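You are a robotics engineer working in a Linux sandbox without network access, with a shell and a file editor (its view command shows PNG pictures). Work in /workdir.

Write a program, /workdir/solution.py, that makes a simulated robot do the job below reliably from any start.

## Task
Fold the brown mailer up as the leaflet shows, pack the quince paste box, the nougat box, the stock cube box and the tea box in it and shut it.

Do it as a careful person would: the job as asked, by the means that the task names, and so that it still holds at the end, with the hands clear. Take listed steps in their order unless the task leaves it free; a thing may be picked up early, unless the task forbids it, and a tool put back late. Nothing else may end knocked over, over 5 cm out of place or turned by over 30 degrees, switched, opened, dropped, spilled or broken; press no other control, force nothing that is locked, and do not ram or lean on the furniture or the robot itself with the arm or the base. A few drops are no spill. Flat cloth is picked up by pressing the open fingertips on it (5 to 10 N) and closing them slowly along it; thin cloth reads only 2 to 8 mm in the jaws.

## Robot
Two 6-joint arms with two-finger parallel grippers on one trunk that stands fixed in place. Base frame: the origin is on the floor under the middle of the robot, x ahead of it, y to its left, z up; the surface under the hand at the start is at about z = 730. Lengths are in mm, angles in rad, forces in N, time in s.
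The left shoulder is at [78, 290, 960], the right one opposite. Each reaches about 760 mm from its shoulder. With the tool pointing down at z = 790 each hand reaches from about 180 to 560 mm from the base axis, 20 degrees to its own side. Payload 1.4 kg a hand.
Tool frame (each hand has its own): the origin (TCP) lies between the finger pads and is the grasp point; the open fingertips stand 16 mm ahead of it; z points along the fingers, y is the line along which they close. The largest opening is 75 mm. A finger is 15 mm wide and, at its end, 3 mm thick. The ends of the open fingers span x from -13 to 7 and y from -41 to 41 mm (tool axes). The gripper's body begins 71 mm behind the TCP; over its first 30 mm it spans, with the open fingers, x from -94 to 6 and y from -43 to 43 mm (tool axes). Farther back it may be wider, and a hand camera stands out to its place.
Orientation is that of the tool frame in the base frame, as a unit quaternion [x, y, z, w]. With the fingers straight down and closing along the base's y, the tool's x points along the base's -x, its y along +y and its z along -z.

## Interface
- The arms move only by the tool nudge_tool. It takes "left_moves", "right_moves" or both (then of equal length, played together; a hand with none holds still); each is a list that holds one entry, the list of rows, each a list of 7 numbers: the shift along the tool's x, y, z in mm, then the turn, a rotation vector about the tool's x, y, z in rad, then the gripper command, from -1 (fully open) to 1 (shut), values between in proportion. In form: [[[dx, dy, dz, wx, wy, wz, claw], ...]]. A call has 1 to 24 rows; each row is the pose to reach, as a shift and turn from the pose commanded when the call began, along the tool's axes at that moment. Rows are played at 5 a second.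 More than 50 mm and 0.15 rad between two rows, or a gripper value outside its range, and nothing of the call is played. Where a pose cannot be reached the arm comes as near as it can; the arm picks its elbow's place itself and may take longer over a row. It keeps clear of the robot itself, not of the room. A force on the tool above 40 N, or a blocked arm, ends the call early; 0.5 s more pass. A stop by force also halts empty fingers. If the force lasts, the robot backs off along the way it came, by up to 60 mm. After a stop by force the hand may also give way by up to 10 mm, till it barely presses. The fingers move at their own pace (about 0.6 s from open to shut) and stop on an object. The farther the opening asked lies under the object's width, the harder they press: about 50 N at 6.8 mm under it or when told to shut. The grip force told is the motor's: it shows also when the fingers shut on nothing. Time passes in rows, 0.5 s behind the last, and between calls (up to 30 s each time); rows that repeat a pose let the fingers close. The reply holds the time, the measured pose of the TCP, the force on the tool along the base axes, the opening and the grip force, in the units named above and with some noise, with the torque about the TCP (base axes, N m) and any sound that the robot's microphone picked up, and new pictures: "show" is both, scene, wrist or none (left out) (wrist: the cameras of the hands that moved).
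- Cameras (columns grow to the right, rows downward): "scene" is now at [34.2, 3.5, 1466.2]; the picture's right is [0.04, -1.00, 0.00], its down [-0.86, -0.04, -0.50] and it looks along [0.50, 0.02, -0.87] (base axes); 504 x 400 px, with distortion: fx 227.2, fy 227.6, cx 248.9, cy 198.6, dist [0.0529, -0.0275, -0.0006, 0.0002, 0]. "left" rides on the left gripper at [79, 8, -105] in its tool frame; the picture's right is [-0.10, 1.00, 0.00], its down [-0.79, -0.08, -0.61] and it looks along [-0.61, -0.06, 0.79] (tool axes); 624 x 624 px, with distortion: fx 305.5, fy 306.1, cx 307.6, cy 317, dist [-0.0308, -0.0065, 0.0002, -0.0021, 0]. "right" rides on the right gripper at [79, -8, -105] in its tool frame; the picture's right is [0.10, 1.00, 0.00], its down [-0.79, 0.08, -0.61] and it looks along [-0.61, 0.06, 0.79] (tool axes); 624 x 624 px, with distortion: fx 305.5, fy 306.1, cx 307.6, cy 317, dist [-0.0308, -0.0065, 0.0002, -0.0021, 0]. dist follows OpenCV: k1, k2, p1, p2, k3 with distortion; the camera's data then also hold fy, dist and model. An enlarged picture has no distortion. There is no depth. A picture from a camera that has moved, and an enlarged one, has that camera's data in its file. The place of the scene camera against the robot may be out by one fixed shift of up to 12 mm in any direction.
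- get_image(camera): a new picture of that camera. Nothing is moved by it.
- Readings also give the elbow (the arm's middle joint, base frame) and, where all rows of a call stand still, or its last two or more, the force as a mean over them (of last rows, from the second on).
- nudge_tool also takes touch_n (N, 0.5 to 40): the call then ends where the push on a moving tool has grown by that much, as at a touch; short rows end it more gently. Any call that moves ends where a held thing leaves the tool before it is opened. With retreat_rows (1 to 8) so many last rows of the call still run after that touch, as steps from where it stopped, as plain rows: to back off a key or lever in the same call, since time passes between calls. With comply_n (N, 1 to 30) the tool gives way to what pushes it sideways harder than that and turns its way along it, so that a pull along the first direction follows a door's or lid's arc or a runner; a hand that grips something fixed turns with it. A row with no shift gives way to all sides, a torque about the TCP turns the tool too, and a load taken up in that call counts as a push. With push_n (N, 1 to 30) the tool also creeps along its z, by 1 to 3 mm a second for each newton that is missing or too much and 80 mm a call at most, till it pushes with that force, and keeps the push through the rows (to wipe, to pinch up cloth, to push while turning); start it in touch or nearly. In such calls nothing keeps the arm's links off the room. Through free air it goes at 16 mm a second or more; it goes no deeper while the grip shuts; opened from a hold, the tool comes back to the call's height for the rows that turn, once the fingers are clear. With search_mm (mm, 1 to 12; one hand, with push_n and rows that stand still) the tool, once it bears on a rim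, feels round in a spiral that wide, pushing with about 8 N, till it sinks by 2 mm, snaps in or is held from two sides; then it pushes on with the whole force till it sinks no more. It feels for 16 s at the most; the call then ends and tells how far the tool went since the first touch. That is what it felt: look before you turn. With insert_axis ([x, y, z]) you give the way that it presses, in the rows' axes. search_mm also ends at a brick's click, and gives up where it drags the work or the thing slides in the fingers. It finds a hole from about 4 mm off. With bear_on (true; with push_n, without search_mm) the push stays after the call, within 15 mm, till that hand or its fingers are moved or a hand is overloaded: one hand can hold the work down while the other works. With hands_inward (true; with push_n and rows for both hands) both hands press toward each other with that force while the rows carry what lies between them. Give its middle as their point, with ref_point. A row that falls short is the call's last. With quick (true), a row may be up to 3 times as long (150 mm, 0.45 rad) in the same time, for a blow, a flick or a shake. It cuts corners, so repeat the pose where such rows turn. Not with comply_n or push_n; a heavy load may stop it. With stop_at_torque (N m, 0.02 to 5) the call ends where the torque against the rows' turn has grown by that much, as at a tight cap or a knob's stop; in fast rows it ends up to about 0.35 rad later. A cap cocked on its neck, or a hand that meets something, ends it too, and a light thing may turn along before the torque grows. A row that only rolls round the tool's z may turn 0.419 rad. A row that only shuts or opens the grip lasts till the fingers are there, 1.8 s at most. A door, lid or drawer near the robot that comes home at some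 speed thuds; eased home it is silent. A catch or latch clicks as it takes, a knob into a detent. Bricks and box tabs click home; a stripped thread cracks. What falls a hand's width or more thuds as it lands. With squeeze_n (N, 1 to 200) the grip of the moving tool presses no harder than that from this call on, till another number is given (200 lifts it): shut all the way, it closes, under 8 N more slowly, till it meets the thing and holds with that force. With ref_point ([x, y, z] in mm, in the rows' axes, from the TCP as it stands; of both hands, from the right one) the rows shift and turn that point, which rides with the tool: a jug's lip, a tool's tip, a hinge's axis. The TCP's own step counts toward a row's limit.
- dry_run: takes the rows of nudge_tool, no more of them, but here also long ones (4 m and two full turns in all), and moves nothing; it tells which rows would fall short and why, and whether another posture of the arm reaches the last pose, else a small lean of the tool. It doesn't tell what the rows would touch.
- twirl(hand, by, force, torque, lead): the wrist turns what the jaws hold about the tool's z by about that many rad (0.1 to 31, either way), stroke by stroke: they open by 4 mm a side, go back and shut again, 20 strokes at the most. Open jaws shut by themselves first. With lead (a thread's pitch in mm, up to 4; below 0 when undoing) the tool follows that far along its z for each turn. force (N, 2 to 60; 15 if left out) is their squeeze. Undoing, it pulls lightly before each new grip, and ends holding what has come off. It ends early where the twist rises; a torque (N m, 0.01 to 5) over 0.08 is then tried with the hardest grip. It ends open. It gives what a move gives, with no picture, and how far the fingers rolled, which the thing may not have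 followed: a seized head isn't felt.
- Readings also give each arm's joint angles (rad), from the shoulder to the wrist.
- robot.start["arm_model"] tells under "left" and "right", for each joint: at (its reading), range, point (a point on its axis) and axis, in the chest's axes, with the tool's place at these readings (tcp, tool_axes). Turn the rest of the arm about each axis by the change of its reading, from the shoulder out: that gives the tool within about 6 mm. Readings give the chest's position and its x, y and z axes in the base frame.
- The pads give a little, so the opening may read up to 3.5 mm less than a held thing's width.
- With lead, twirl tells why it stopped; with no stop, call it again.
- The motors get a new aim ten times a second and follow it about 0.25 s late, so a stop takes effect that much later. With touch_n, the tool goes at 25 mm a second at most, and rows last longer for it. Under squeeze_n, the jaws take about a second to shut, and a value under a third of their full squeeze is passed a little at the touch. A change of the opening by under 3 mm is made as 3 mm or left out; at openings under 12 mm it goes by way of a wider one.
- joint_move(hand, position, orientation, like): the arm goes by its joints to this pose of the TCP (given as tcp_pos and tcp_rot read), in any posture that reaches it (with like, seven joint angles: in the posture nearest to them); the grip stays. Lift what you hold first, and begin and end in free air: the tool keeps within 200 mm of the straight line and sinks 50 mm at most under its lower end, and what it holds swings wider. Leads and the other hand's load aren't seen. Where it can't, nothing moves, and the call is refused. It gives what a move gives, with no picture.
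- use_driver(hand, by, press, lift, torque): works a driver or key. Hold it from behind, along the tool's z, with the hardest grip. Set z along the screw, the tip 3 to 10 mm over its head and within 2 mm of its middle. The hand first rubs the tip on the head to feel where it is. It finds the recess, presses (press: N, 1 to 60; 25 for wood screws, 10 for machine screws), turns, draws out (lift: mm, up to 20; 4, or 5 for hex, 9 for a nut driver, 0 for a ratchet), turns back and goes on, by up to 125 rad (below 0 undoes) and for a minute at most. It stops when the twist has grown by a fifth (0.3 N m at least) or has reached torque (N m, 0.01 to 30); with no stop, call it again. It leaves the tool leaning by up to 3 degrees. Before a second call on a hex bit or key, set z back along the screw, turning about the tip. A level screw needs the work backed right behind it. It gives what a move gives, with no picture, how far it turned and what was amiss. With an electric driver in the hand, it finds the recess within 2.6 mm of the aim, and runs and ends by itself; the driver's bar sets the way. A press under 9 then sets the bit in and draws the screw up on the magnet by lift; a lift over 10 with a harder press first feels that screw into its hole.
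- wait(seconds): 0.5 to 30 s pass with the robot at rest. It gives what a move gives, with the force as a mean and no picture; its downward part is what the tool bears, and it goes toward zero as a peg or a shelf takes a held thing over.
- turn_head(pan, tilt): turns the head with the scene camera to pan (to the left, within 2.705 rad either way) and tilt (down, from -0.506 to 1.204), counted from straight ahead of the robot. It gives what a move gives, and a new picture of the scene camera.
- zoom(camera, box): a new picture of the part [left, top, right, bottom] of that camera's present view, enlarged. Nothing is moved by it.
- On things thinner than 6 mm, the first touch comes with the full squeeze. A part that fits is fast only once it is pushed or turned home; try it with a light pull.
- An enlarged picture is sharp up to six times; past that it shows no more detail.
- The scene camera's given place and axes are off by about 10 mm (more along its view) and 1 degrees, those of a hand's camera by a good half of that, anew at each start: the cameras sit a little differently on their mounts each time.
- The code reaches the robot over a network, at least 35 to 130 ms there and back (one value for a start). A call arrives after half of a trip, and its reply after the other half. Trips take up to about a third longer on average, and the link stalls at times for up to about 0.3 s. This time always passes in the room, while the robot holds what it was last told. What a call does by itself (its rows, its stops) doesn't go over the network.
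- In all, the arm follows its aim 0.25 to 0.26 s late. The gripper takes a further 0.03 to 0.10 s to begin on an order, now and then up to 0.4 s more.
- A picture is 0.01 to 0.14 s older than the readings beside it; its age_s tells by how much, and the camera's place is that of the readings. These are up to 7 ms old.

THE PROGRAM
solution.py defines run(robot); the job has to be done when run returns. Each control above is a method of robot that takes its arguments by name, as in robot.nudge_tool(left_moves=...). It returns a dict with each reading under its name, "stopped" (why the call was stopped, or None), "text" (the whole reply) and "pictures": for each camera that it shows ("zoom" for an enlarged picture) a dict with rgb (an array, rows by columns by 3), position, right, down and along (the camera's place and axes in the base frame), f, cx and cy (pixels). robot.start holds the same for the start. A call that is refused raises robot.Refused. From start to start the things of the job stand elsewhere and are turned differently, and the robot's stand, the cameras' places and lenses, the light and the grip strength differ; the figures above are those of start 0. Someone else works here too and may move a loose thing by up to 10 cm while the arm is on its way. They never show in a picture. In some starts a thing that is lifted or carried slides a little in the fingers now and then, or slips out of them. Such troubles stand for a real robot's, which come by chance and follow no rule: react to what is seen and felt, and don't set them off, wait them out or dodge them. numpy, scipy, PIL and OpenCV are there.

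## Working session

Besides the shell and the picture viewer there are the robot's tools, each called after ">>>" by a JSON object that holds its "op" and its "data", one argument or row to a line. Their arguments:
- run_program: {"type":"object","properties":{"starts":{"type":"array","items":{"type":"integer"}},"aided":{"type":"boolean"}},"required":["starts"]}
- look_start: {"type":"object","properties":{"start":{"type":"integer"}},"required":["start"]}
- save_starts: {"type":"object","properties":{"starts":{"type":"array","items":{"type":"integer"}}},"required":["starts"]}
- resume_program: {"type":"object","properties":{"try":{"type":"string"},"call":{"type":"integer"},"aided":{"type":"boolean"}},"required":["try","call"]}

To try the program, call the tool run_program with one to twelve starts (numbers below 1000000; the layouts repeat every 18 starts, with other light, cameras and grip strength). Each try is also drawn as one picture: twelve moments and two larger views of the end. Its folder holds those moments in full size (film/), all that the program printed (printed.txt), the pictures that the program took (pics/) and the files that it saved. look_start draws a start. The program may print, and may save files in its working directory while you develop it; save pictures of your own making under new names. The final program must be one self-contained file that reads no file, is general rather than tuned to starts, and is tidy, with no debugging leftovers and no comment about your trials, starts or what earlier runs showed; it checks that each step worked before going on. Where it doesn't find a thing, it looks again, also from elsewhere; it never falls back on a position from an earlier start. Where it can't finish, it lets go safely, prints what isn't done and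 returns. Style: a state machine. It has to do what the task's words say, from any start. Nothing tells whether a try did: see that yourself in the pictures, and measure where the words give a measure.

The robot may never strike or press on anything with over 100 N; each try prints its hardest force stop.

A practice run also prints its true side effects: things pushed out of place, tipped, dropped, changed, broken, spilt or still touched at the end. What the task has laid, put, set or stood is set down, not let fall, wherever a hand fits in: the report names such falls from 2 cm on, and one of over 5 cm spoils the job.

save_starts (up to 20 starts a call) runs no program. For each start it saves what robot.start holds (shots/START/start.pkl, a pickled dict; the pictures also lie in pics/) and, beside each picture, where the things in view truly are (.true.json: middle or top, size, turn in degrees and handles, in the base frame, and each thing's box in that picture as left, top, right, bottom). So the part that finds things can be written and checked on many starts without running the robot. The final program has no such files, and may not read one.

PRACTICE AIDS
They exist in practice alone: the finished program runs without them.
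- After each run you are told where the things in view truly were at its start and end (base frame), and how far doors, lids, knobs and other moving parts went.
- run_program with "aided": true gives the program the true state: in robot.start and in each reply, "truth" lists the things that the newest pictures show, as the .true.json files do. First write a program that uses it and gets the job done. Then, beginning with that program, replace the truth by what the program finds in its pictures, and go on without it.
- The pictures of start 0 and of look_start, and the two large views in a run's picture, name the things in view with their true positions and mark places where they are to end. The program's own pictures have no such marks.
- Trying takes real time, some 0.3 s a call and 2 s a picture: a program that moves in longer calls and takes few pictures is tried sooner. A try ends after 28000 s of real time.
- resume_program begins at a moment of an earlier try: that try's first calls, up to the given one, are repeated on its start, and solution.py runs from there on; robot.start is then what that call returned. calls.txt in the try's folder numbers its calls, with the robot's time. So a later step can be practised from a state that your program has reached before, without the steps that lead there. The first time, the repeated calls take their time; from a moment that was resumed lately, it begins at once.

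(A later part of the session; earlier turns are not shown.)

```bash
cd /workdir/dev; cat j_job.py
```

```text
# ---------------------------------------------------------------- the job

STATES = ("survey", "calibrate", "lay_out", "clear", "place", "lift", "walls", "prop", "ears", "raise_side", "roll_side", "catch_side",
          "squeeze_side", "lock_side", "pack", "wings", "tuck", "crease", "catch_lid", "shut", "press_lid", "recover")
PLACES = {"quince paste box": (-33, 4, 0), "tea box": (33, 4, 0),           # u, v and the height of the underside
          "stock cube box": (0, -8, 19), "nougat box": (0, -21, 19)}
WAY_IN = (((0, 0, 12),), ((0, -1, 34), (0, -8, 22), (0, -7, 15)))           # straight down, and round the box before it
CALIBRATION_POSES = ((-120, 60, 900, 0, 0, 0), (-30, 170, 850, 0, 0, 85), (-70, 190, 810, -90, 50, 0), (-160, 40, 820, -20, 45, 70),
                     (-60, -60, 830, -90, 15, -60), (-140, 0, 820, 0, 35, -50), (-30, 60, 840, -150, 25, 10), (-90, 20, 800, 0, 0, 20))
SIDE_PANELS = (" outer", " top", " inner")
SIDE_SHAPES = ((0, 0, 0), (8, 41, 0), (50, 3, 3), (52, 46, 66), (90, 85, 95))      # outer wall, top and inner wall, left alone
LID_SHAPES = [{"lid": lid, "tuck": tuck} for lid, tuck in ((0, 0), (0, 43), (10, 75), (35, 80), (57, 80), (57, 45), (75, 95), (90, 90))]
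MIDDLE = pose(None, (*BLANK_MIDDLE, 0))


def turn_of(base):
    return math.degrees(wrap(yaw_of(base) + math.pi / 2))


def hand_for(box):
    return "left" if box[1, 3] > 0 else "right"


class Job(Bench):
    """The states of the job; each does its step, checks it and gives the name of the next one."""

    def __init__(self, robot):
        super().__init__(robot)
        self.first = self.second = None             # the hands in the order in which they hold the front wall
        self.side = self.site = self.work_x = None  # the second hand's side, and where the mailer is worked on
        self.calibrated, self.locked = [], []
        self.missed = Counter()                     # the ways of sliding the blank that did not work
        self.failures, self.failed = Counter(), None

    # ---- getting ready

    def survey(self):
        rig = self.rig
        rig.anchor(*SIDE)
        rig.play(*[rig.track(hand).swing(park_pose(hand), 75).hold(2) for hand in SIDE])
        for _ in range(2):
            base, match = spot_blank(rig.look(TABLE_TOP))
            eye, self.base, share = settle_eye(rig.look(corners(base, {}), 40), base)
            if match > 0.6 and share > 0.6:
                break
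        else:
            raise Trouble("the flat mailer is not found")
        rig.eye = eye
        self.table = Table(rig.look(TABLE_TOP))
        return "calibrate"

    def calibrate(self):
        rig, hand = self.rig, next(hand for hand in SIDE if hand not in self.calibrated)
        side, views = SIDE[hand], []
        x, y = carry(self.base, MIDDLE[:3, 3])[:2]
        for dx, dy, z, azimuth, tilt, roll in CALIBRATION_POSES:
            goal = pose(tilted(side * azimuth, tilt, side * roll), (max(min(x, 440) + dx, 310), y + side * dy, z))
            if self.reachable(hand, goal, opening=75):
                rig.play(self.reach(hand, goal, 75).hold(2), show="wrist")
                views.append(rig.hand_view(hand))
                views[-1].poses = panel_poses(self.base, {})
        self.park(hand)
        if self.locate() > 3:
            return "calibrate"
        count, scatter = calibrate(rig.arms[hand], views)
        if count < 4 or scatter > 1.8 or np.abs(rig.arms[hand].errors / ERROR_SPREAD).max() > 4.5:
            rig.arms[hand].set_errors(np.zeros(22))
            raise Trouble(f"the {hand} hand's pictures do not agree with the mailer")
        rig.white[hand] = np.median([view.balance() for view in views], 0)
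        self.calibrated.append(hand)
        return "calibrate" if len(self.calibrated) < 2 else "lay_out"

    def lay_out(self):
        """Moves the head camera's place to where the arms say it is, and chooses where to work."""
        rig = self.rig
        drift = np.mean([arm.drift() for arm in rig.arms.values()], 0) * (1, 1, 0)
        for arm in rig.arms.values():
            arm.set_errors(arm.errors - np.r_[drift, np.zeros(19)])
        rig.eye, self.base = shifted(rig.eye, -drift), shifted(self.base, -drift)
        self.table = Table(rig.look(TABLE_TOP))
        self.work_x = max(425, self.table.near + 105)
        self.side = 1 if turn_of(self.base) < 0 else -1
        self.first, self.second = ("left", "right")[::self.side]
        sites = [standing(x, 166 * self.side, -105 * self.side) for x in np.arange(self.work_x - 25, 365, -5)]
        self.site = next((site for site in sites if self.table.before_leaflet(corners(site, {})) > 30), sites[-1])
        return "clear"

    def packing_grasp(self, name, hand, box, spare=0):
        """The grasp by which a box that lies so can be taken up to be packed, or None."""
        grasps = [flat_pose(0, 0, turn, 0) @ box_grasp(name, 31, 13 if PLACES[name][2] else 15) for turn in (0, math.pi)]
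        return next((G for G in grasps if self.reachable(hand, box @ G, shifted(box @ G, UP * 45), opening=75, spare=spare)), None)

    def out_of_the_way(self, name, box, spare=4):
        """Whether a box that lies so is clear of all the folding and can be packed from there."""
        balls, hand = box_balls(name, box), hand_for(box)
        swept = np.linspace(*[carry(T, MIDDLE[:3, 3]) for T in (self.base, self.site)], 8)
        return (np.abs(balls[:, 1]).min() > 395 and room_between(balls, np.c_[swept, np.full(8, 240)]) > 10
                and all(room_between(balls, box_balls(other, T)) > 30 for other, T in self.boxes.items() if other != name)
                and self.table.within(balls) > 25 and self.packing_grasp(name, hand, box, spare) is not None)

    def places_aside(self, name, hand):
        places = (flat_pose(x, y * SIDE[hand], 0, TABLE + BOXES[name][2] / 2) for y in (435, 420, 465, 495) for x in range(320, 570, 15))
        return (place for place in places if self.out_of_the_way(name, place, 10))

    def plan_clearing(self, name, hand, box):
        """A grasp on the box and a place aside to put it, or None."""
        arm, others = self.rig.arms[hand], [box_balls(other, T) for other, T in self.boxes.items() if other != name]

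        def possible(T):
            return self.reachable(hand, T, shifted(T, UP * 45), opening=75)

        def clear_of_others(T):
            balls = arm.balls(arm.solve(T)[0], BOXES[name][1] + 20)
            return all(room_between(balls, other) > -3 for other in others)

        turns = [flat_pose(0, 0, turn, 0) for turn in (0, math.pi)]
        grasps = [turn @ box_grasp(name, tilt) for tilt in (0, 15, -15, 30, -30, 42, -42, 52) for turn in turns]
        grasps = [grasp for grasp in grasps if possible(box @ grasp) and clear_of_others(box @ grasp)]
        return next(((grasp, place @ turn) for place in self.places_aside(name, hand) if grasps for grasp in grasps for turn in turns
                     if possible(place @ turn @ grasp)), None)

    def put_aside(self, name):
        """Moves a box out of the way, or, if it cannot be taken up where it lies, toward there."""
        rig, hand, plan = self.rig, hand_for(self.boxes[name]), []
        if not self.plan_clearing(name, hand, self.boxes[name]):
            place = next(self.places_aside(name, hand), pose(None, (420, 420 * SIDE[hand], 0)))
            self.drag(name, hand, place[:3, 3])
            return

        def choose_grasp(box):
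            plan[:] = self.plan_clearing(name, hand, box) or ()
            if not plan:
                raise Trouble(f"no grasp is found on the {name}")
            return plan[0]

        self.pick(name, hand, choose_grasp)
        grasp, place = plan
        rig.play(self.reach(hand, shifted(place @ grasp, UP * 35), rig.arms[hand].opening), carrying=True)
        self.set_down(hand, place @ grasp)
        rig.play(rig.track(hand).hold(3, min(75, BOXES[name][1] + 24)).line(shifted(place @ grasp, UP * 45)))
        self.boxes[name] = place
        self.park(hand)

    def clear(self):
        for name in BOXES:
            self.find_box(name)
        astray = {name: box for name, box in self.boxes.items() if not self.out_of_the_way(name, box)}
        if not astray:
            return "place"
        self.put_aside(next((name for name, box in astray.items() if self.plan_clearing(name, hand_for(box), box)), min(astray)))
        return "clear"

    def plan_sliding(self):
        """The hand, the side and the slot by which the blank can be slid farthest toward its site, and its poses on the way."""
        turn = wrap(yaw_of(self.site) - yaw_of(self.base))
        goal = self.site @ MIDDLE @ flat_pose(0, 0, np.clip(turn, -0.12, 0.12), 0)      # the fingertip has play in the slot
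        distance, angle = gap(self.base @ MIDDLE, goal)
        way = [blend(self.base @ MIDDLE, goal, share) @ inv(MIDDLE) for share in np.linspace(0, 1, 3 + int(max(distance, 120 * angle) / 24))]
        for i, base in list(enumerate(way))[1:]:
            while self.table.before_leaflet(corners(base, {})) < 22:
                way[i] = base = shifted(base, (-5, 0, 0))
        best = (0,)
        for hand, side, v, lean, flip in itertools.product(SIDE, (1, -1), (29.5, -29.5), (1, -1), (1, -1)):
            arm, keys = self.rig.arms[hand], [Frame(base, side).pose(slot_key(v, lean, flip)) for base in way]
            if self.reachable(hand, shifted(keys[0], UP * 50), keys[0], opening=14):
                q, steps = arm.solve(keys[0])[0], 0
                for key in keys[1:]:
                    raised = arm.solve(shifted(key, UP * 50), q)[1]
                    q, miss = arm.solve(key, q)
                    if max(miss, raised) > 1 or q[2] < BENT + 0.1 or body_room(arm.balls(q, 14)) < 25:
                        break
                    steps += 1
                best = max(best, (steps / 2 ** self.missed[hand, side, (v, lean, flip)], steps, v, lean, hand, side, flip))
        if not best[0]:
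            raise Trouble("no way is found to slide the flat mailer")
        _, steps, v, lean, hand, side, flip = best
        return hand, side, (v, lean, flip), way[:steps + 1]

    def at_site(self):
        distance, angle = gap(self.base, self.site)
        return max(distance / 18, angle / 0.07) < 1 + self.missed.total() / 5

    def place(self):
        self.locate()
        if self.at_site():
            return "lift"
        hand, side, slot, way = self.plan_sliding()
        self.rig.play(self.reach(hand, slot_key(*slot, w=50), 14, self.frame(hand, side)))
        if not self.undisturbed():
            return "place"
        track = self.track(hand, side).line(slot_key(*slot, w=9), step=12).hold(2).line(slot_key(*slot), step=3).press(-3 * UP, 2)
        track.line(slot_key(*slot, du=-6), slot_key(*slot, du=6), slot_key(*slot), step=3).hold(2)
        keys, track.frame = [Frame(base, side).pose(slot_key(*slot)) for base in way], Frame()
        for A, B in zip(keys, keys[1:]):
            track.line(B, step=6, turn=0.05, force=1.5 * unit(B[:3, 3] - A[:3, 3] + 1e-6) - 3 * UP)
        self.rig.play(track.hold(2).press(SLACK, 2).line(shifted(keys[-1], UP * 50), step=15))
        self.base = way[-1]
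        self.park(hand)
        self.locate()
        if gap(self.base @ MIDDLE, way[-1] @ MIDDLE)[0] > 0.6 * gap(way[0] @ MIDDLE, way[-1] @ MIDDLE)[0] + 5:
            self.missed[hand, side, slot] += 1
        return "place"

    # ---- back wall and front wall

    def lift(self):
        """One hand pins the back wall; the other pushes the front edge toward it till the base rises, and so creases it."""
        rig, hand = self.rig, self.first
        track = self.approach(self.second, back_pin(70), 0, self.side)
        rig.play(track.line(back_pin(11), step=15).hold(1).line(back_pin(2.6), step=3).press((0, -5, -16)).hold(1))
        if self.angles.get("base", 0) > 12:
            return "walls"

        def arc(tilt, r=165):
            return front_edge(56.5 - r * cosd(tilt), r * sind(tilt))

        track = self.approach(hand, front_edge(-123, 50), 50, self.side)
        track.line(front_edge(-119, 6), step=12).line(front_edge(-119, 0), step=3).hold(1).line(front_edge(-104, 0), step=3).hold(1)
        track.line(front_edge(-109, 0), force=(0, 4, -1)).press((0, 10, -1), 2).hold(1)
        for tilt in np.arange(2.5, 71, 2.5):
            track.line(arc(tilt), force=base_load(tilt, 10, min(2, tilt / 7.5)))
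        track.hold(2).line(arc(55), force=base_load(55, 5, 0), step=10).line(arc(40, 170), force=SLACK, step=10)
        rig.play(track.line(arc(40, 240)))
        self.angles["base"] = 20
        self.locate("base")
        if self.angles["base"] < 12:
            raise Trouble("the base has not risen")
        return "walls"

    def pinch_base(self):
        """Pinches the front wall while it is still in line with the risen base."""
        tilt = self.angles["base"] + 1
        track = self.reach(self.first, front_grip(tilt + 2, 0, 75, tilt + 2), 36, self.frame(self.first, self.side))
        self.rig.play(track.hold(1).line(front_grip(tilt, 0, 24, tilt), step=12).hold(1).hold(4, 0))
        self.check_pinch(self.first, "front wall")

    def walls(self):
        """Rolls the base over the back wall to crease that, lays it down again and creases the front wall."""
        rig, hand, pin, side = self.rig, self.first, self.second, self.side
        self.pinch_base()

        def roll(tilts, load):
            track = self.track(hand, side)
            for tilt in tilts:
                track.line(front_grip(tilt, 0, 24, tilt), step=12, force=front_load(tilt, base_load(tilt, *load(tilt))))
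            return track.hold(1)

        def creasing(tilt):
            return min(10, tilt / 9, 21 - tilt / 10), 2.7

        rig.play(roll(np.linspace(self.angles["base"] + 5, 92, 8), creasing), self.track(pin, side).press((0, -3, -9), 10))
        self.angles["base"] = 92
        rig.play(self.track(pin, side).press((0, 0, -4), 1).line(shifted(back_pin(6), (0, 20, 0)), step=10, force=SLACK)
                 .line(shifted(back_pin(33), (0, 140, 0))))
        self.park(pin)
        peak = next((tilt for tilt in (138, 134, 130) if self.reachable(hand, self.frame(hand, side).pose(front_grip(tilt, 0, 24, tilt)))), 126)
        rig.play(roll(np.linspace(102, peak, 4), creasing).press(front_load(peak, (0, -4, -13))).hold(1))
        track = roll(np.linspace(peak - 8, 80, 6), lambda tilt: ((tilt - 80) / 7.5, (tilt - 80) / 30))
        for tilt in range(70, -1, -10):
            moment = min(300, (80 - tilt) * 13)
            track.line(front_grip(80, 0, 24, tilt), step=12, force=front_load(80, -(2 + moment / 113 / max(cosd(tilt), 0.5)) * UP, moment))
        track.hold(1)
        for angle, moment in ((100, 300), (112, 300), (120, 300), (90, 130)):
            track.line(front_grip(angle, 0), force=front_load(angle, -6 * UP, moment)).hold(2)
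        rig.play(track)
        self.check_pinch(hand, "front wall")
        self.hold, self.angles = Hold(hand, side, 0, 24), {"front": 90, "back": 65}
< truncated lines 270-397 >
...has sprung back")
        self.locate("back", "lid")
        return "lock_side"

    def see_side(self):
        """Finds the shape of the side wall in work; gives the angle of its outer wall."""
        names = [self.side_hand() + name for name in SIDE_PANELS]
        self.recognise([dict(zip(names, shape)) for shape in SIDE_SHAPES], names[0], "back", "lid")
        return self.angles[names[0]]

    def lock_side(self):
        """Presses on the double wall, each time nearer to its inner edge, till the fingertips pass inside it."""
        rig, hand, way, presses = self.rig, self.side_hand(), np.array([-0.1, 0.15, -1]), 0
        self.approach(hand, side_top(96, 80), 0)
        for u in range(96, 80, -3):
            rig.play(self.track(hand).line(side_top(u, 72)).hold(3))
            rig.correct(hand, 0.8)
            rig.play(self.track(hand).line(side_top(u, 68)).hold(2).line(side_top(u, 60), step=3, force=6 * way).hold(2))
            track, on_wall = self.track(hand), rig.lag(hand)[2] > -7
            if on_wall:
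                track.press(14 * way, 2).hold(1).press(22 * way, 2).hold(3)
            rig.play(track.press(SLACK).line(side_top(u, 80)))
            presses += on_wall
            if presses and not on_wall:
                break
        self.park(hand)
        if rig.clicks < 2 and (self.see_side() < 80 or not self.failures["lock_side"]):
            raise Trouble(f"the {hand} side wall is not locked")
        self.angles.update({hand + " outer": 90, hand + " top": 89, hand + " inner": 91, "back": 88})
        self.locked.append(hand)
        if len(self.locked) == 2:
            self.bring(self.packing_site("left"))
        self.let_go(87)
        self.locate("back", "lid")
        return "ears" if len(self.locked) < 2 else "pack"

    # ---- packing

    def packing_site(self, hand):
        """Where the mailer stands for this hand to lay a box lengthwise: turned so that the wrist passes the lid."""
        return standing(self.work_x, 0, 27 * SIDE[hand])

    def push_back(self, hand, tool):
        """With the front finger, pushes the box just laid in back against the back wall."""
        def finger(v, roll):
            R = rot(U * math.radians(roll)) @ (inv(self.base) @ tool)[:3, :3]
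            return touching(R, (7, -np.sign(R[1, 1]) * 27.5, 16), (0, v, 28))

        track = self.track(hand, 1).line(finger(-35, 13), step=5)
        for v in range(-30, 13, 6):
            track.line(finger(v, np.interp(v, (-35, 0), (13, 25))))
        self.rig.play(track.hold(2).line(finger(-2, 25), step=5).line(shifted(finger(-2, 25), (0, -20, 70)), step=12))

    def pack(self):
        rig, name = self.rig, next((name for name in PLACES if name not in self.packed), None)
        if name is None:
            return "wings"
        self.find_box(name)
        hand, (u, v, w) = hand_for(self.boxes[name]), PLACES[name]
        self.locate("lid")
        if self.packing_grasp(name, hand, self.boxes[name], 2) is None:
            self.put_aside(name)
            return "pack"
        distance, angle = gap(self.base, self.packing_site(hand))
        if (w and angle > 0.12) or distance > 30:
            self.take_hold(hand)
            self.bring(self.packing_site(hand))
            self.let_go(89)
            self.locate("lid")

        def choose_grasp(box):
            grasp = self.packing_grasp(name, hand, box)
            if grasp is None:
                raise Trouble(f"no grasp is found on the {name}")
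            return grasp

        grasp = self.pick(name, hand, choose_grasp)
        tail = (-SIDE[hand] * U if w else slope(0))
        place = flat_pose(u, v, 0 if w else math.pi / 2, HALF + w + BOXES[name][2] / 2)
        place = max((place @ flat_pose(0, 0, turn, 0) for turn in (0, math.pi)), key=lambda T: -(T @ grasp)[:3, 2] @ tail)
        for _ in range(3):
            rig.play(self.reach(hand, shifted(self.base @ place @ grasp, UP * (72 - w)), rig.arms[hand].opening).hold(1), carrying=True)
            self.check_grip(hand, name)
            if self.undisturbed():
                break
        tool = self.base @ place @ grasp
        rig.play(rig.track(hand).line(shifted(tool, UP * (72 - w)), step=8), carrying=True)
        self.set_down(hand, tool, np.array(WAY_IN[name == "nougat box"]) @ self.base[:3, :3].T)
        rig.play(rig.track(hand).hold(3, BOXES[name][1] + 5))
        if name == "stock cube box":
            self.push_back(hand, tool)
            place = shifted(place, (0, 36, 0))
        else:
            rig.play(rig.track(hand).line(shifted(tool, UP * (75 - w)), step=12))
        self.packed[name] = place
        self.park(hand)
        self.locate("lid")
        if box_shown(rig.look(corners(self.base, self.angles)), name, self.base @ place) < 0.5:
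            raise Trouble(f"the {name} does not lie in its place")
        return "pack"

    # ---- shutting

    def twist_wing(self, hand, first):
        """Pinches a wing and turns it about its crease, as a push on the flat wing would bend the lid instead."""
        self.rig.play(self.approach(hand, wing_pinch(first, 72), 36).line(wing_pinch(first), step=12).hold(1).hold(4, 0))
        self.check_pinch(hand, "wing")
        track = self.track(hand)
        for angle in (*np.linspace(first + 6, 70, 10), 70, 58, 46, 35):
            track.line(wing_pinch(angle), force=np.r_[SLACK, -140 * UP * (len(track.rows) < 12)])
        self.rig.play(track.hold(3, 30).line(wing_pinch(35, 72)))
        self.angles[hand + " wing"] = 33

    def wings(self):
        """Folds a wing, and presses it nearly flat on the lid so that it springs back to a right angle."""
        rig, hand = self.rig, next((hand for hand in SIDE if self.angles.get(hand + " wing", 0) < 82), None)
        if hand is None:
            return "tuck"
        self.take_hold(OTHER[hand])
        name, site = hand + " wing", standing(self.work_x - 12, 0, 0)
        if gap(self.base, site)[0] > 12 or gap(self.base, site)[1] > 0.06:
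            self.bring(site)
        rig.play(self.holding(89, 10, 250).hold(1))
        self.locate("lid")
        if self.angles.get(name, 0) < 30:
            self.twist_wing(hand, self.angles.get(name, 0))
        first = self.angles[name]
        track = self.approach(hand, wing_pose(first, off=18, r=72), 50).line(wing_pose(first, off=18), step=15)
        for angle in np.linspace(first, 120, 8):
            push = min(3.6, (angle - first) / 8)
            track.line(wing_pose(angle, give=2 * push * cosd(angle)), force=push * wing_push(angle), step=8)
        for angle, opening, push in ((130, 38, 3), (142, 28, 2), (152, 20, 1), (159, 15, 0)):
            track.line(wing_pose(angle, opening, 1.5), opening=opening, force=push * wing_push(110), step=5).hold(1)
        rig.play(track.hold(3))
        track = self.track(hand).line(wing_pose(130, 42), opening=42, step=8).line(wing_pose(90, 58, 9), opening=58, step=10)
        rig.play(track.hold(1).line(shifted(wing_pose(90, 58, 9), (60, 0, 25))))
        self.angles[name] = 88
        self.park(hand)
        self.let_go(89)
        self.see_wing(name)
        if self.angles[name] < 82:
            raise Trouble(f"the {name} is not folded")
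        return "wings"

    def see_wing(self, name):
        self.recognise([{name: angle} for angle in (0, 30, 60, 88)], "lid", name)

    def tuck(self):
        rig, hand = self.rig, "right"
        rig.play(self.approach(hand, tuck_pinch(0, 75), 40).line(tuck_pinch(0), step=12).hold(1).hold(4, 0))
        self.check_pinch(hand, "tuck flap")
        track = self.track(hand).press(tuck_load(0, 0, 4), 2)
        for tuck in range(8, 89, 8):
            track.line(tuck_pinch(tuck), force=tuck_load(tuck, min(220, tuck * 20), 4, min(2.2, tuck / 10)))
        track.hold(2)
        for tuck in (76, 65, 54, 44):
            track.line(tuck_pinch(tuck), force=tuck_load(tuck, (tuck - 44) * 5, (tuck - 44) / 11))
        rig.play(track.hold(3, 40).line(tuck_pinch(44, 75)))
        self.angles["tuck"] = 43
        return "crease"

    def cornering(self, track, corner, steps):
        """Leads a track through these steps of a way to take the corner between the tuck and the lid."""
        for step in steps:
            T, opening, load = corner(*step)
            track.line(T, opening=opening, step=5, force=load)
        return track

    def crease(self):
        """Folds the tuck farther between the fingertips and, holding it so, brings the lid forward."""
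        start, opening, _ = corner_press(0, 43, 44, 8, 8)
        track = self.approach("right", shifted(start, UP * 20), opening).line(start, step=10)
        self.cornering(track, corner_press, [(1, 45, 44, 8), (6, 50, 44, 8), (11, 56, 44, 8), (14, 62, 44, 8), (16, 68, 44, 8), (17, 74, 43, 7),
                                             (17, 80, 42, 6), (17, 86, 41, 4), (16, 92, 40), (15, 98, 39), (14, 104, 38), (13, 110, 37),
                                             (12, 118, 36), (11, 126, 35)])
        self.rig.play(self.cornering(track, corner_cradle, [(lid, 132) for lid in range(11, 56, 4)]).hold(1))
        return "shut"

    def see_lid(self):
        """From above, the lid hardly changes the mailer's outline: a hand's camera looks at it from the side."""
        self.rig.play(self.reach("right", LID_VIEW, 75, self.frame("right")).hold(2), show="wrist")
        view = self.rig.hand_view("right")
        self.park("right")
        base, self.angles, _ = best_fit(view, [(self.base, {**self.angles, **shape}) for shape in LID_SHAPES], ("lid", "tuck"))
        self.angles["lid"] = min(self.angles["lid"], 90)
        return self.angles["lid"], self.angles["tuck"]

    def catch_lid(self):
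        """Takes the corner of a lid that stands half open between the fingertips again."""
        lid, tuck = self.angles["lid"] - 4, np.clip(self.angles["tuck"], 45, 95) - 15
        start, opening, _ = corner_cradle(lid, tuck)
        track = self.approach("right", shifted(start, UP * 35), opening).line(start, step=8)
        steps = [(lid, angle, springing(angle, 132), 0) for angle in np.linspace(tuck, 132, 12)]
        self.rig.play(self.cornering(track, corner_cradle, steps + [(angle, 132) for angle in np.linspace(lid, 55, 6)]).hold(1))
        return "shut"

    def shut(self):
        """Brings the tuck's end in behind the front wall, lets it spring against that and swings the finger away from it."""
        rig, hand = self.rig, "right"
        self.angles.update(lid=55, tuck=85)
        if rig.lag(hand)[2] < -10:
            raise Trouble("the lid has slipped from the fingers")
        for steps in (((58, 132), (61, 132)), ((64, 132), (67, 132)), ((69, 127, 0.8), (70, 122, 0.6)), ((70, 116, 0.5), (70, 110, 0.4))):
            rig.correct(hand)
            rig.play(self.cornering(self.track(hand), corner_cradle, steps).hold(1))
        rig.correct(hand)
        track = self.cornering(self.track(hand), corner_cradle, ((70, 104, 0.3), (70, 98, 0)))
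        for lid, pitch in ((72, 68), (75, 82), (79, 95)):
            track.line(lid_press(lid, pitch), opening=55, step=4, force=-4 * UP).hold(2)
        return self.press_down(track)

    def press_lid(self):
        """Comes down on a lid that is nearly shut."""
        start = lid_press(self.angles["lid"], 100)
        return self.press_down(self.approach("right", shifted(start, UP * 35), 55).line(start, step=6))

    def press_down(self, track):
        rig, shut = self.rig, lid_press(90, 100)
        rig.play(track.line(lid_press(84, 100), step=4, force=-6 * UP).hold(2).line(shut, step=4, force=-8 * UP).hold(5))
        rig.play(self.track("right").press(SLACK).line(shifted(shut, UP * 15), step=4).line(shifted(shut, UP * 110)))
        self.angles.update(lid=60, tuck=90)
        if self.see_lid()[0] < 84:
            raise Trouble("the lid does not stay shut")
        return "done"

    # ---- after a step has failed

    def stop_work(self, keep_hold=False):
        """Takes the force off both hands and frees them, the one that holds the front wall last."""
        rig = self.rig
        rig.rest(0.5)
        rig.anchor(*SIDE)
        rig.take_over()
        holder = self.hold.hand if self.hold else self.first or "left"
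        self.free(OTHER[holder])
        if not (keep_hold and self.hold and self.pinches(holder)):
            self.free(holder)

    def recover(self):
        """Frees the hands, sees what shape the mailer has and gives the state to go on from."""
        stage = STATES.index(self.failed)
        self.stop_work(keep_hold=STATES.index("prop") <= stage <= STATES.index("lock_side"))
        if stage <= STATES.index("place"):
            if self.failed != "survey":
                self.locate()
            return self.failed
        if stage <= STATES.index("prop"):
            return self.recover_walls()
        if stage <= STATES.index("lock_side"):
            return self.recover_side()
        if self.failed == "pack":
            self.locate("lid")
            return "pack"
        if self.failed == "wings":
            for hand in SIDE:
                self.see_wing(hand + " wing")
            return "wings"
        return self.recover_lid()

    def recover_walls(self):
        if self.hold:
            self.locate("back", "lid")
            return "prop"
        leg = self.second + " back ear"
        lying = [{"base": base, "back": 0, "front": front, leg: 0} for base, front in ((0, 0), (20, 0), (45, 0), (65, 0), (65, 62))]
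        self.recognise(lying + [{"base": -3, "back": 66, "front": 62, leg: ear} for ear in (0, -70)], "base", "back")
        if self.angles[leg]:
            return "ears"
        if self.angles["front"]:
            self.take_hold(self.first, (self.side, 0))
            self.angles["back"] = 65
            self.locate("back", "lid")
            return "prop"
        if self.angles["base"] < 12:
            self.angles = {}
            return "clear"
        self.angles["back"] = 0
        if not self.at_site():
            self.pinch_base()
            self.slide(self.first, [self.site], 0)
            self.free(self.first)
            self.locate("base")
        return "lift"

    def recover_side(self):
        if len(self.locked) == 2:
            if self.hold:
                self.let_go(87)
            self.locate("back", "lid")
            return "pack"
        outer = self.see_side()
        if outer < 15:
            if self.hold:
                self.let_go(87 if self.locked else 62)
            return "ears"
        if not self.hold:
            self.take_hold(OTHER[self.side_hand()])
        self.rig.play(self.holding(88 if self.locked else 86, 13, 200).hold(1))
        self.locate(*self.loose)
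        return "catch_side" if outer < 80 else "lock_side"

    def recover_lid(self):
        self.recognise(LID_SHAPES, "lid")
        lid, tuck = self.see_lid()
        if lid < 25:
            return "tuck" if tuck < 28 else "crease"
        return "catch_lid" if lid < 67 else "press_lid"
```

```bash
cd /workdir/dev; sed -n 268,400p j_job.py
```

```text
        self.check_pinch(hand, "front wall")
        self.hold, self.angles = Hold(hand, side, 0, 24), {"front": 90, "back": 65}
        self.locate("back", "lid")
        if self.angles["back"] < 52:
            raise Trouble("the back wall does not stay up")
        return "prop"

    def prop(self):
        """Bends a back ear backward as a leg, so that the mailer stands while the hands change over."""
        rig, hand, side = self.rig, self.second, self.side
        turned = [standing(self.base[0, 3], 130 * side, -60 * side), standing(self.work_x + 15, 110 * side, -35 * side)]
        self.bring(*turned)
        rig.play(self.holding(60, 10).hold(1))
        self.angles["front"] = 62
        self.locate("back", "lid")
        start = prop_pose(0, -20)
        track = self.approach(hand, shifted(start, (35, 0, 45)), 0).line(start, step=15)
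        for angle in np.linspace(0, -140, 11):
            track.line(prop_pose(angle), force=-min(1.8, -angle / 11) * wing_push(angle))
        track.hold(2)
        for angle in (-120, -100, -80, -60, -45):
            track.line(prop_pose(angle), force=-max(0, (-angle - 65) / 35) * wing_push(angle))
        rig.play(track.line(shifted(prop_pose(-45), (35, 0, 45))))
        self.angles.update({hand + " back ear": -70, "back": 69})
        self.park(hand)
        self.let_go(62)
        self.angles["base"] = -3
        self.locate("base", "back", "lid")
        return "ears"

    # ---- ears and side walls

    def side_hand(self):
        """The hand whose side of the mailer is to be folded next."""
        return self.second if self.locked else self.first

    def fold_ear(self, hand, end):
        name, wall = (hand + " back ear", self.angles["back"]) if end > 0 else (hand + " front ear", 89)
        first, last = self.angles.get(name, 0), 175 if end > 0 else 152
        start = ear_pose(end, wall, first, 24)
        track = self.approach(hand, shifted(start, (55, 0, 55)), 0).line(start, step=15)
        for angle in np.linspace(first, last, int((last - first) / 15) + 1):
            track.line(ear_pose(end, wall, angle), force=min(1.8, (angle - first) / 11) * ear_push(end, wall, angle))
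        track.hold(2)
        for angle in (135, 115, 95, 75, 60):
            track.line(ear_pose(end, wall, angle), force=max(0, (angle - 85) / 40) * ear_push(end, wall, angle))
        self.rig.play(track.line(shifted(ear_pose(end, wall, 60), (55, 0, 55))))
        self.angles[name] = 80

    def ears(self):
        hand = self.side_hand()
        self.take_hold(OTHER[hand])
        self.bring(standing(self.work_x, 0, -8 * self.side * len(self.locked)))
        self.angles["back"] = 88 if self.locked else 80
        self.rig.play(self.holding(89, 11, 120).hold(1))
        self.locate("back", "lid")
        for end in (1, -1):
            self.fold_ear(hand, end)
        self.locate("back", "lid")
        return "raise_side"

    def raise_side(self):
        """The holding hand lifts the mailer so that a finger gets under the side wall, which then raises it."""
        rig, hand = self.rig, self.side_hand()
        angle, lift = (87, 34) if self.locked else (82, 36)
        under = shifted(side_pose(0, 0), UP * 12)
        track = self.reach(hand, shifted(under, (55, 0, 30)), 0, self.frame(hand)).line(shifted(under, (50, 0, 0)), step=15)
        rig.play(track, self.holding(angle + 3, lift=lift))
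        rig.play(self.track(hand).line(under, step=12).hold(1))
        rig.play(self.track(hand).line(side_pose(20, 26), step=8), self.holding(angle).press(front_load(angle, -13 * UP, 80)).hold(1))
        self.angles.update({hand + " outer": 14, hand + " top": 6, hand + " inner": 6})
        self.locate(hand + " outer", hand + " inner", "back", "lid")
        return self.stand_side(self.track(hand), 25)

    def stand_side(self, track, first):
        """With a fingertip behind the side wall, pushes that on from this angle till it is upright."""
        hand = self.side_hand()
        for outer in range(first, 91, 5):
            track.line(side_pose(outer, outer + min(14, outer - 19)), force=1.9 * side_push(outer + 20))
        self.rig.play(track.hold(1))
        self.rig.play(self.holding(88 if self.locked else 86, 13, 200).hold(1))
        self.angles.update({hand + " outer": 89, hand + " top": 7, hand + " inner": 6, hand + " front ear": 90, hand + " back ear": 90})
        self.locate("back", "lid")
        return "roll_side"

    def roll_side(self):
        """Rolls the inner wall over the ears, till the fingers stand astride the double wall."""
        track = self.track(self.side_hand())
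        for inner, opening in ((120, 0), (135, 10), (150, 24), (165, 36), (180, 36)):
            track.line(side_pose(90, inner, opening), opening=opening, step=6, force=7.5 * side_push(inner))
        return self.straddle_side(track.hold(1), ((36, 53, 10, 8), (33, 46, 9, 4), (29, 36, 6, 0)))

    def straddle_side(self, track, steps):
        for opening, w, down, clear in steps:
            track.line(shifted(side_fork(opening, w), clear * U), opening=opening, force=-down * UP, step=4).hold(2)
        self.rig.play(track)
        return "squeeze_side"

    def catch_side(self):
        """Gets hold again of a side wall that has sprung back, rolled over or not."""
        hand = self.side_hand()
        outer, top, inner = (self.angles[hand + name] for name in SIDE_PANELS)
        if top + inner < 60:
            start = shifted(side_pose(outer, outer + top + inner), -15 * side_push(outer))
            return self.stand_side(self.approach(hand, shifted(start, (45, 0, 0)), 0).line(start, step=12), 5 * int(outer / 5))
        start = side_lever(outer, 18, 10)
        track = self.approach(hand, shifted(start, (35, 0, 35)), 38).line(start, step=12)
        for share in np.linspace(0, 1, 9):
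            angle = outer + (90 - outer) * share
            track.line(side_lever(angle, 18), step=6, force=5 * share * side_push(angle))
        return self.straddle_side(track.hold(2).line(side_lever(90, 0), turn=0.06), ((33, 43, 8, -5), (29, 36, 6, 0)))

    def squeeze_side(self):
        """Squeezes the double wall, in small steps for a light grip, and strokes the inner wall down, its tabs into their slots."""
        rig, hand = self.rig, self.side_hand()
        rig.clicks = 0
        rig.play(self.track(hand).line(side_fork(25, 27, 4), opening=25, force=SLACK, step=8).hold(2))
        if rig.lag(hand)[2] > 12:
            raise Trouble(f"the fingers are not astride the {hand} side wall")
        for wide, push in ((22, 13), (19, 16)):
            for opening in range(wide, 12, -3) if rig.clicks < 2 else ():
                rig.play(self.track(hand).hold(2, opening).line(side_fork(opening, 24, 7), step=8).hold(1))
            if rig.clicks < 2:
                rig.play(self.track(hand).press((push, 0, 0)).press((push, 1.5, -10), 2).press((push, 3.3, -23), 8).hold(1).press(SLACK))
        rig.play(self.track(hand).hold(3, 30).line(side_fork(26, 75)))
        self.angles.update({hand + " outer": 90, hand + " top": 85, hand + " inner": 95})
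        if rig.clicks < 2:
            self.park(hand)
            if self.see_side() < 80:
                raise Trouble(f"the {hand} side wall has sprung back")
        self.locate("back", "lid")
        return "lock_side"
```

```bash
cd /workdir/dev; cat i_bench.py k_run.py e_room.py
```

```text
# ---------------------------------------------------------------- knowing where things are, and free ways between them

TABLE_TOP = [(x, y, TABLE) for x in (150, 800) for y in (-650, 650)]
Hold = namedtuple("Hold", "hand side u r")          # a pinch on the front wall


def park_pose(hand):
    return pose(DOWN, (290, 470 * SIDE[hand], 960))


class Bench:
    """The things on the table as last seen, and moves of the hands among them."""

    def __init__(self, robot):
        self.rig, self.table = Rig(robot), None
        self.base, self.angles = None, {}           # the mailer's pose and the angles of its panels
        self.boxes, self.packed = {}, {}            # poses of the boxes on the table, and of those in the mailer in its axes
        self.loose, self.hold = (), None            # the panels whose angles may change by themselves
        self.taken_at = None                        # the pose of the tool where it last took up a box

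    def frame(self, hand, side=None):
        """The mailer's axes for a hand that works from its own side, or from this one."""
        return Frame(self.base, side or -SIDE[hand])

    def track(self, hand, side=None):
        return self.rig.track(hand, self.frame(hand, side))

    def locate(self, *loose):
        """Finds the mailer and the angles of the loose panels anew; gives how far it is from where it was thought."""
        view, self.loose = self.rig.look(corners(self.base, self.angles), 15), loose
        found = fit_mailer(view, self.base, self.angles, loose)
        if found[2] < 0.72:
            view = self.rig.look(corners(self.base, self.angles), 110)
            rough = spot_mailer(view, self.base, self.angles) if self.angles else spot_blank(self.rig.look(TABLE_TOP))[0]
            view = self.rig.look(corners(rough, self.angles), 15)
            found = max(found, fit_mailer(view, rough, self.angles, loose), key=lambda fit: fit[2])
        if found[2] < 0.45:
            raise Trouble("the mailer is not seen as it should be")
        before = corners(self.base, self.angles)
        distance = np.linalg.norm(corners(found[0], self.angles) - before, axis=1).mean()
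        self.base, self.angles = found[:2]
        if self.hold:
            frame = self.frame(self.hold.hand, self.hold.side)
            self.hold = self.hold._replace(u=carry(inv(frame.origin) @ self.rig.where(self.hold.hand), TIP)[0])
        return distance

    def recognise(self, shapes, *loose):
        """Finds the mailer in that one of the shapes (changes to its angles) which agrees best with the picture."""
        shapes = [{**self.angles, **shape} for shape in shapes]
        view = self.rig.look(np.concatenate([corners(self.base, shape) for shape in shapes]), 100)
        starts = [(base, shape) for shape in shapes for base in (self.base, spot_mailer(view, self.base, shape))]
        self.base, self.angles, _ = best_fit(view, starts, loose)
        self.locate(*loose)

    def undisturbed(self):
        """Whether the mailer still stands where it was seen; if not, it is found anew."""
        before = self.base, self.angles, self.hold
        if self.locate(*self.loose) > 6:
            return False
        self.base, self.angles, self.hold = before
        return True

    def find_box(self, name):
        """Finds a box on the table: from the head, and failing that with the hand cameras from either side."""
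        near = spot_box(self.rig.look(TABLE_TOP), name)
        box = None if near is None else fit_box(self.rig.look(near, 75), name, near)
        for hand, y in (("left", 200), ("right", -200), ("left", 430), ("right", -430)):
            if box is None:
                self.rig.play(self.reach(hand, pose(tilted(0, 30), (330, y, 980)), 75).hold(2), show="wrist")
                view = self.rig.hand_view(hand)
                near = spot_box(view, name)
                box = None if near is None else fit_box(view, name, near)
                self.park(hand)
        if box is None:
            raise Trouble(f"the {name} is not found")
        self.boxes[name] = box

    def room(self, arm, q, opening):
        """The clearance of an arm at these joints from all that is known to stand about."""
        balls, other = arm.balls(q, opening), self.rig.arms[OTHER[arm.hand]]
        boxes = {**self.boxes, **{name: self.base @ box for name, box in self.packed.items()}}
        return min(body_room(balls), (balls[:, 2] - balls[:, 3]).min() - TABLE,
                   room_between(balls, other.balls(other.q, other.opening)) - 10,
                   self.table.before_leaflet(balls, balls[:, 3]),
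                   room_to_panels(balls, panel_poses(self.base, self.angles)),
                   *[room_between(balls, box_balls(name, box)) + 10 for name, box in boxes.items()])

    def reachable(self, hand, *poses, opening=0, spare=0):
        """Whether the hand reaches all these poses, clear of the robot and the leaflet."""
        arm = self.rig.arms[hand]
        for T in poses:
            q, miss = arm.solve(T)
            balls = arm.balls(q, opening)
            if miss > 1 or q[2] < BENT or body_room(balls) < 22 + spare or self.table.before_leaflet(balls, balls[:, 3]) < 5:
                return False
        return True

    def reach(self, hand, goal, opening, frame=Frame()):
        """A track through free air to the pose."""
        arm, goal = self.rig.arms[hand], frame.pose(goal)
        end, miss = arm.solve(goal)
        if miss > 3:
            raise Trouble(f"the {hand} hand cannot reach {goal[:3, 3].round()}")
        wide = max(opening, arm.opening)
        ends, known = [(q, self.room(arm, q, wide)) for q in (arm.q, end)], {}

        def lack(a, b):
            """By how much the way between two postures comes too close to something."""
            key = a.tobytes() + b.tobytes()
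            if key not in known:
                known[key] = max(min(25, *[room - 3 + 25 * np.abs(q - at).max() for at, room in ends]) - self.room(arm, q, wide)
                                 for q in np.linspace(a, b, 2 + int(np.abs(b - a).max() / 0.08))[1:])
            return known[key]

        def ways_off(q):
            T = arm.tool(q)
            steps = [UP * h + np.array([0, arm.side * y, 0]) - T[:3, 2] * back for h, y, back in
                     ((0, 0, 70), (90, 0, 0), (40, 90, 30), (170, 40, 0), (60, 190, 0))]
            return [[]] + [[arm.solve(shifted(T, d), q)[0]] for d in steps]

        aside = [[]] + [[arm.solve(pose(tilted(0, 25), (x, arm.side * y, z)))[0]] for x, y, z in ((300, 330, 930), (330, 180, 1020))]
        leaving, coming = ways_off(arm.q), ways_off(end)
        paths = [[arm.q, *a, *m, *b, end] for a in leaving for m in aside for b in coming]
        best = (np.inf, None)
        for path in sorted(paths, key=lambda p: (np.abs(np.diff(p, axis=0)) * (2, 2, 2, 1, 1, 0.5)).max(1).sum() + 0.05 * len(p)):
            if all(lack(a, b) < best[0] for a, b in zip(path, path[1:])):
                best = max(lack(a, b) for a, b in zip(path, path[1:])), path
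                if best[0] <= 0:
                    break
        if best[0] > 15:
            raise Trouble(f"the {hand} hand finds no free way to {goal[:3, 3].round()}")
        track, arm.trim = self.rig.track(hand, frame), np.zeros(6)
        for q in best[1][1:]:
            track.swing(q, opening)
        return track

    def approach(self, hand, goal, opening, side=None):
        """Brings the hand to a pose in the mailer's axes, and again if the mailer was moved meanwhile."""
        for _ in range(3):
            self.rig.play(self.reach(hand, goal, opening, self.frame(hand, side)))
            if self.hold or self.undisturbed():
                return self.track(hand, side)
        raise Trouble("the mailer does not stay where it is")

    def park(self, *hands):
        for hand in hands:
            self.rig.play(self.reach(hand, park_pose(hand), 75))

    def free(self, hand):
        """Takes a hand out of whatever it was doing and parks it; a box that it still holds goes back to where it lay."""
        rig, arm = self.rig, self.rig.arms[hand]
        if len(arm.cargo) and rig.squeezes(hand):
            rig.play(self.reach(hand, shifted(self.taken_at, UP * 35), arm.opening), carrying=True)
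            self.set_down(hand, self.taken_at)
        arm.cargo = np.zeros((0, 4))
        if self.hold and self.hold.hand == hand:
            self.hold = None
        if gap(arm.tool(), park_pose(hand))[0] > 40:
            track = rig.track(hand).hold(3, min(75, rig.width(hand) + 16) if rig.width(hand) > 1 else 0)
            backs = [shifted(arm.tool(), UP * up - arm.tool()[:3, 2] * back) for up, back in ((15, 60), (15, 30), (40, 0))]
            for back in [back for back in backs if self.reachable(hand, back)][:1]:
                track.line(back, step=12)
            rig.play(track)
        self.park(hand)

    def pinches(self, hand):
        return 1.0 < self.rig.width(hand) < 4.5

    def check_pinch(self, hand, what):
        if not self.pinches(hand):
            raise Trouble(f"the {hand} hand has missed the {what}")

    def holding(self, angle, down=0, moment=0, lift=0):
        """A track on which the holding hand keeps the front wall at this angle and presses the base down, or lifts it."""
        hand, side, u, r = self.hold
        track = self.rig.track(hand, Frame(shifted(self.base, UP * lift), side))
        return track.line(front_grip(angle, u, r), force=front_load(angle, -down * UP, moment, r), step=8)

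    def take_hold(self, hand, place=None):
        """Pinches the front wall, above the boxes if there are any: on the hand's own side, or from a side at a given u."""
        tilt, r = max(self.angles.get("base", 0), 0), 41 if self.packed else 24
        side, u = place or (-SIDE[hand], 45 if self.packed else 56)
        angle = self.angles["front"] + self.angles.get("base", 0)
        track = self.approach(hand, front_grip(angle, u, 85, tilt), 30 if self.packed else 40, side)
        self.rig.play(track.line(front_grip(angle, u, r, tilt), step=12).hold(1).hold(4, 0))
        self.check_pinch(hand, "front wall")
        self.hold = Hold(hand, side, u, r)
        self.rig.play(self.holding(89, 4, 100))
        self.angles.update(base=0, front=89)

    def let_go(self, angle):
        """Lets the front wall go at its resting angle and parks the hand."""
        hand, _, u, _ = self.hold
        self.rig.play(self.holding(angle).hold(3, 30).line(front_grip(angle, u, 90)))
        self.hold, self.angles["front"] = None, angle
        self.park(hand)

    def slide(self, hand, goals, lift, track=None):
        """Takes the mailer by the pinched front wall through these poses; the track has it lifted by so much already."""
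        track = track or self.rig.track(hand)
        grip, track.frame = inv(shifted(self.base, UP * lift)) @ track.arm.tool(track.q), Frame()
        for goal in goals:
            distance, angle = gap(self.base, goal)
            for share in np.linspace(0, 1, 2 + int(max(distance / 20, angle / 0.08)))[1:]:
                track.line(shifted(blend(self.base, goal, share), UP * lift) @ grip)
            self.base = goal
        self.rig.play(track.hold(1).line(self.base @ grip, step=4).hold(1))
        self.check_pinch(hand, "front wall")

    def bring(self, *goals):
        """Takes the mailer through these poses with the holding hand."""
        lift = 3 if self.packed else 8
        self.angles["front"] = 89
        self.slide(self.hold.hand, goals, lift, self.holding(89, lift=lift))

    def pick(self, name, hand, choose_grasp):
        """Lifts a box off the table, by the grasp in its axes that choose_grasp gives for its pose."""
        rig, width = self.rig, BOXES[name][1]
        for _ in range(3):
            box = self.boxes[name]
            grasp = choose_grasp(box)
            rig.play(self.reach(hand, shifted(box @ grasp, UP * 45), min(75, width + 28)).hold(2), show="wrist")
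            seen = fit_box(rig.hand_view(hand), name, np.r_[box[:2, 3], TABLE])
            if seen is None:
                self.park(hand)
                self.find_box(name)
                continue
            self.boxes[name] = seen = like(seen, box)
            if gap(seen, box)[0] < 12 and gap(seen, box)[1] < 0.15:
                break
        else:
            raise Trouble(f"the {name} is not where it was seen")
        rig.play(rig.track(hand).line(shifted(seen @ grasp, UP * 25), seen @ grasp, step=12).hold(1).hold(4, width - 7))
        self.check_grip(hand, name)
        del self.boxes[name]
        rig.arms[hand].cargo, self.taken_at = box_balls(name, inv(grasp)), seen @ grasp
        rig.play(rig.track(hand).line(shifted(seen @ grasp, UP * 35), step=15), carrying=True)
        return grasp

    def drag(self, name, hand, goal):
        """Draws a box some way toward a point, with the shut fingertips on its top."""
        top = carry(self.boxes[name], (0, 0, BOXES[name][2] / 2))
        way = np.r_[goal[:2] - top[:2], 0]
        way *= min(1, 80 / np.linalg.norm(way))
        outward = top - self.rig.arms[hand].points[0]
        starts = [touching(tilted(math.degrees(math.atan2(outward[1], outward[0])), tilt), TIP, top + UP * 5 * abs(sind(tilt)))
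                  for tilt in (0, 25, -25, 45, -45, 58)]
        start = next((T for T in starts if self.reachable(hand, *[shifted(T, d + UP * h) for d in (0, way) for h in (0, 35)])), None)
        if start is None:
            raise Trouble(f"the {name} is out of reach")
        track = self.reach(hand, shifted(start, UP * 35), 0).line(shifted(start, UP * 8), step=10).line(start, step=3).press(-5 * UP)
        self.rig.play(track.line(shifted(start, way), step=6).hold(2).press(SLACK).line(shifted(start, way + UP * 35)))
        self.boxes[name] = shifted(self.boxes[name], way)
        self.park(hand)

    def check_grip(self, hand, name):
        if not self.rig.squeezes(hand) or abs(self.rig.width(hand) - BOXES[name][1]) > 6.5:
            raise Trouble(f"the {name} is not between the fingers")

    def set_down(self, hand, tool, way=(12 * UP,)):
        """Lowers the carried box, by way of these shifts from it, till the tool has this pose."""
        first, *others = [shifted(tool, d) for d in way]
        self.rig.play(self.rig.track(hand).line(first, step=12).hold(1).line(*others, tool, step=4).hold(2), carrying=True)
        if self.rig.lag(hand)[2] > 10:
            raise Trouble("the box has landed on something")
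        self.rig.arms[hand].cargo = np.zeros((0, 4))


def work(job, state):
    visits = Counter()
    while state != "done":
        visits[state] += 1
        try:
            if visits[state] > 20:
                raise Trouble("the step does not come to an end")
            state = getattr(job, state)()
        except (Trouble, job.rig.robot.Refused, ValueError) as trouble:
            print(f"{state}: {trouble}")
            job.failures[state] += 1
            job.failed = job.failed if state == "recover" else state
            if job.failures[state] > 4:
                return give_up(job)
            state = "recover"
    print("The mailer is folded, packed and shut.")


def give_up(job):
    for _ in range(2):
        try:
            job.stop_work()
            break
        except (Trouble, job.rig.robot.Refused, ValueError) as trouble:
            print(f"letting go: {trouble}")
    print(f"Not done: the step '{job.failed}' and those after it.")


def run(robot):
    work(Job(robot), "survey")


def agreement(view, base, angles):
    """How well the mailer in this shape covers the card in the picture, from 0 to 1."""
    mask, card = draw_mailer(view, view.camera, panel_poses(base, angles))[::2, ::2], view.likeness("card")
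    return 2 * (mask * card).sum() / (mask.sum() + card.sum() + 1)


def best_fit(view, starts, loose):
    """Of the fits from these poses and shapes of the mailer, the one that agrees best with the picture."""
    fits = [fit_mailer(view, base, angles, loose) for base, angles in starts]
    return max(fits, key=lambda fit: agreement(view, *fit[:2]) + 0.2 * fit[2])


def room_to_panels(balls, poses):
    """The clearance of the balls from the mailer."""
    room = np.inf
    for name, T in poses.items():
        P, a = carry(inv(T), balls[:, :3]), np.array(PANELS[name][3], float)
        edge, to = np.roll(a, -1, 0) - a, P[:, None, :2] - a
        along = np.clip((to * edge).sum(2) / (edge * edge).sum(1), 0, 1)
        beside = np.linalg.norm(to - along[..., None] * edge, axis=2).min(1)
        turn = edge[:, 0] * to[..., 1] - edge[:, 1] * to[..., 0]
        crossing = ((to[..., 1] >= 0) != (to[..., 1] >= edge[:, 1])) & (turn * edge[:, 1] > 0)
        beside[crossing.sum(1) % 2 == 1] = 0
        room = min(room, (np.hypot(beside, P[:, 2]) - balls[:, 3]).min() - HALF)
    return room


def corners(base, angles):
    """The corners of all panels."""
    return np.concatenate([carry(T, [(u, v, 0) for u, v in PANELS[name][3]]) for name, T in panel_poses(base, angles).items()])


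def standing(x, y, turn):
    """The pose of the mailer with its base at x, y and its lid turned from straight ahead by so many degrees."""
    return flat_pose(x, y, math.radians(turn - 90), TABLE + HALF)
```

>>> {"op": "resume_program", "data": {
  "try": "108_start50",
  "call": 121,
  "aided": true
}}

```text
start 50: the program ran to its end; ended at 316 s after 36 calls; force stops 0; side effects: none; picture: runs/120_start50/film.png
truly, at the start (base frame, mm): brown mailer middle [448.0, 68.0, 731.0], turned -90.0 degrees; quince paste box middle [609.0, 252.0, 739.0], turned -175.0 degrees; brown mailer inside top [452.0, 68.0, 733.0], turned -90.0 degrees; nougat box middle [464.0, -359.0, 739.0], turned -113.0 degrees; stock cube box middle [495.0, 337.0, 739.0], turned 114.0 degrees; tea box middle [554.0, -218.0, 739.0], turned 103.0 degrees; brown mailer right inner wall middle [448.0, -122.0, 731.0], turned to 0.0 degrees (shut 90.0, open 0.0); brown mailer right front ear middle [364.0, -52.0, 731.0], turned to -0.0 degrees (shut 90.0, open 0.0); brown mailer right wall top middle [448.0, -91.0, 731.0], turned to 0.0 degrees (shut 90.0, open 0.0); brown mailer right outer wall middle [448.0, -59.0, 731.0], turned to -0.0 degrees (shut 90.0, open 0.0); brown mailer right back ear middle [532.0, -52.0, 731.0], turned to 0.0 degrees (shut 90.0, open 0.0); brown mailer front wall middle [363.0, 68.0, 731.0], turned to 0.0 degrees (shut 90.0, open 0.0); brown mailer back wall middle [533.0, 68.0, 731.0], turned to -0.0 degrees (shut 90.0, open 0.0); brown mailer right lid wing middle [617.0, -40.0, 731.0], turned to 0.0 degrees (shut 90.0, open 0.0); brown mailer left inner wall middle [449.0, 258.0, 731.0], turned to 0.0 degrees (shut 90.0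, open 0.0); brown mailer left front ear middle [365.0, 188.0, 731.0], turned to -0.0 degrees (shut 90.0, open 0.0)
truly, at the end (base frame, mm): brown mailer middle [448.0, -115.0, 732.0], turned -58.0 degrees; quince paste box middle [359.0, 434.0, 739.0], turned 179.0 degrees; brown mailer inside top [452.0, -113.0, 733.0], turned -58.0 degrees; nougat box middle [486.0, -439.0, 739.0], turned 179.0 degrees; stock cube box middle [481.0, 432.0, 739.0], turned -1.0 degrees; tea box middle [348.0, -438.0, 739.0], turned -1.0 degrees; brown mailer right front ear middle [452.0, -253.0, 755.0], turned to 0.0 degrees (shut 90.0, open 0.0); brown mailer front wall middle [389.0, -152.0, 756.0], turned to 60.6 degrees (shut 90.0, open 0.0); brown mailer right inner wall middle [549.0, -276.0, 732.0], turned to -0.2 degrees (shut 90.0, open 0.0); brown mailer right wall top middle [532.0, -250.0, 732.0], turned to -0.2 degrees (shut 90.0, open 0.0); brown mailer right outer wall middle [515.0, -223.0, 732.0], turned to 0.6 degrees (shut 90.0, open 0.0)
truly, parts that move: brown mailer right inner wall turns from 90 (shut) to 0 (open) degrees: 0 at the start, -0.2 to 0 on the way, -0.2 at the end; brown mailer right front ear turns from 90 (shut) to 0 (open) degrees: -0 at the start, -0 to -0 on the way, 0 at the end; brown mailer right wall top turns from 90 (shut) to 0 (open) degrees: 0 at the start, -0.2 to 0.1 on the way, -0.2 at the end; brown mailer right outer wall turns from 90 (shut) to 0 (open) degrees: -0 at the start, -2.3 to 1.5 on the way, 0.6 at the end; brown mailer right back ear turns from 90 (shut) to 0 (open) degrees: 0 at the start, 0 to 0.1 on the way, 0.1 at the end; brown mailer front wall turns from 90 (shut) to 0 (open) degrees: 0 at the start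, -3.9 to 120.8 on the way, 60.6 at the end; brown mailer back wall turns from 90 (shut) to 0 (open) degrees: -0 at the start, -0 to 138.9 on the way, 39 at the end; brown mailer right lid wing turns from 90 (shut) to 0 (open) degrees: 0 at the start, 0 to 0.1 on the way, 0.1 at the end
```

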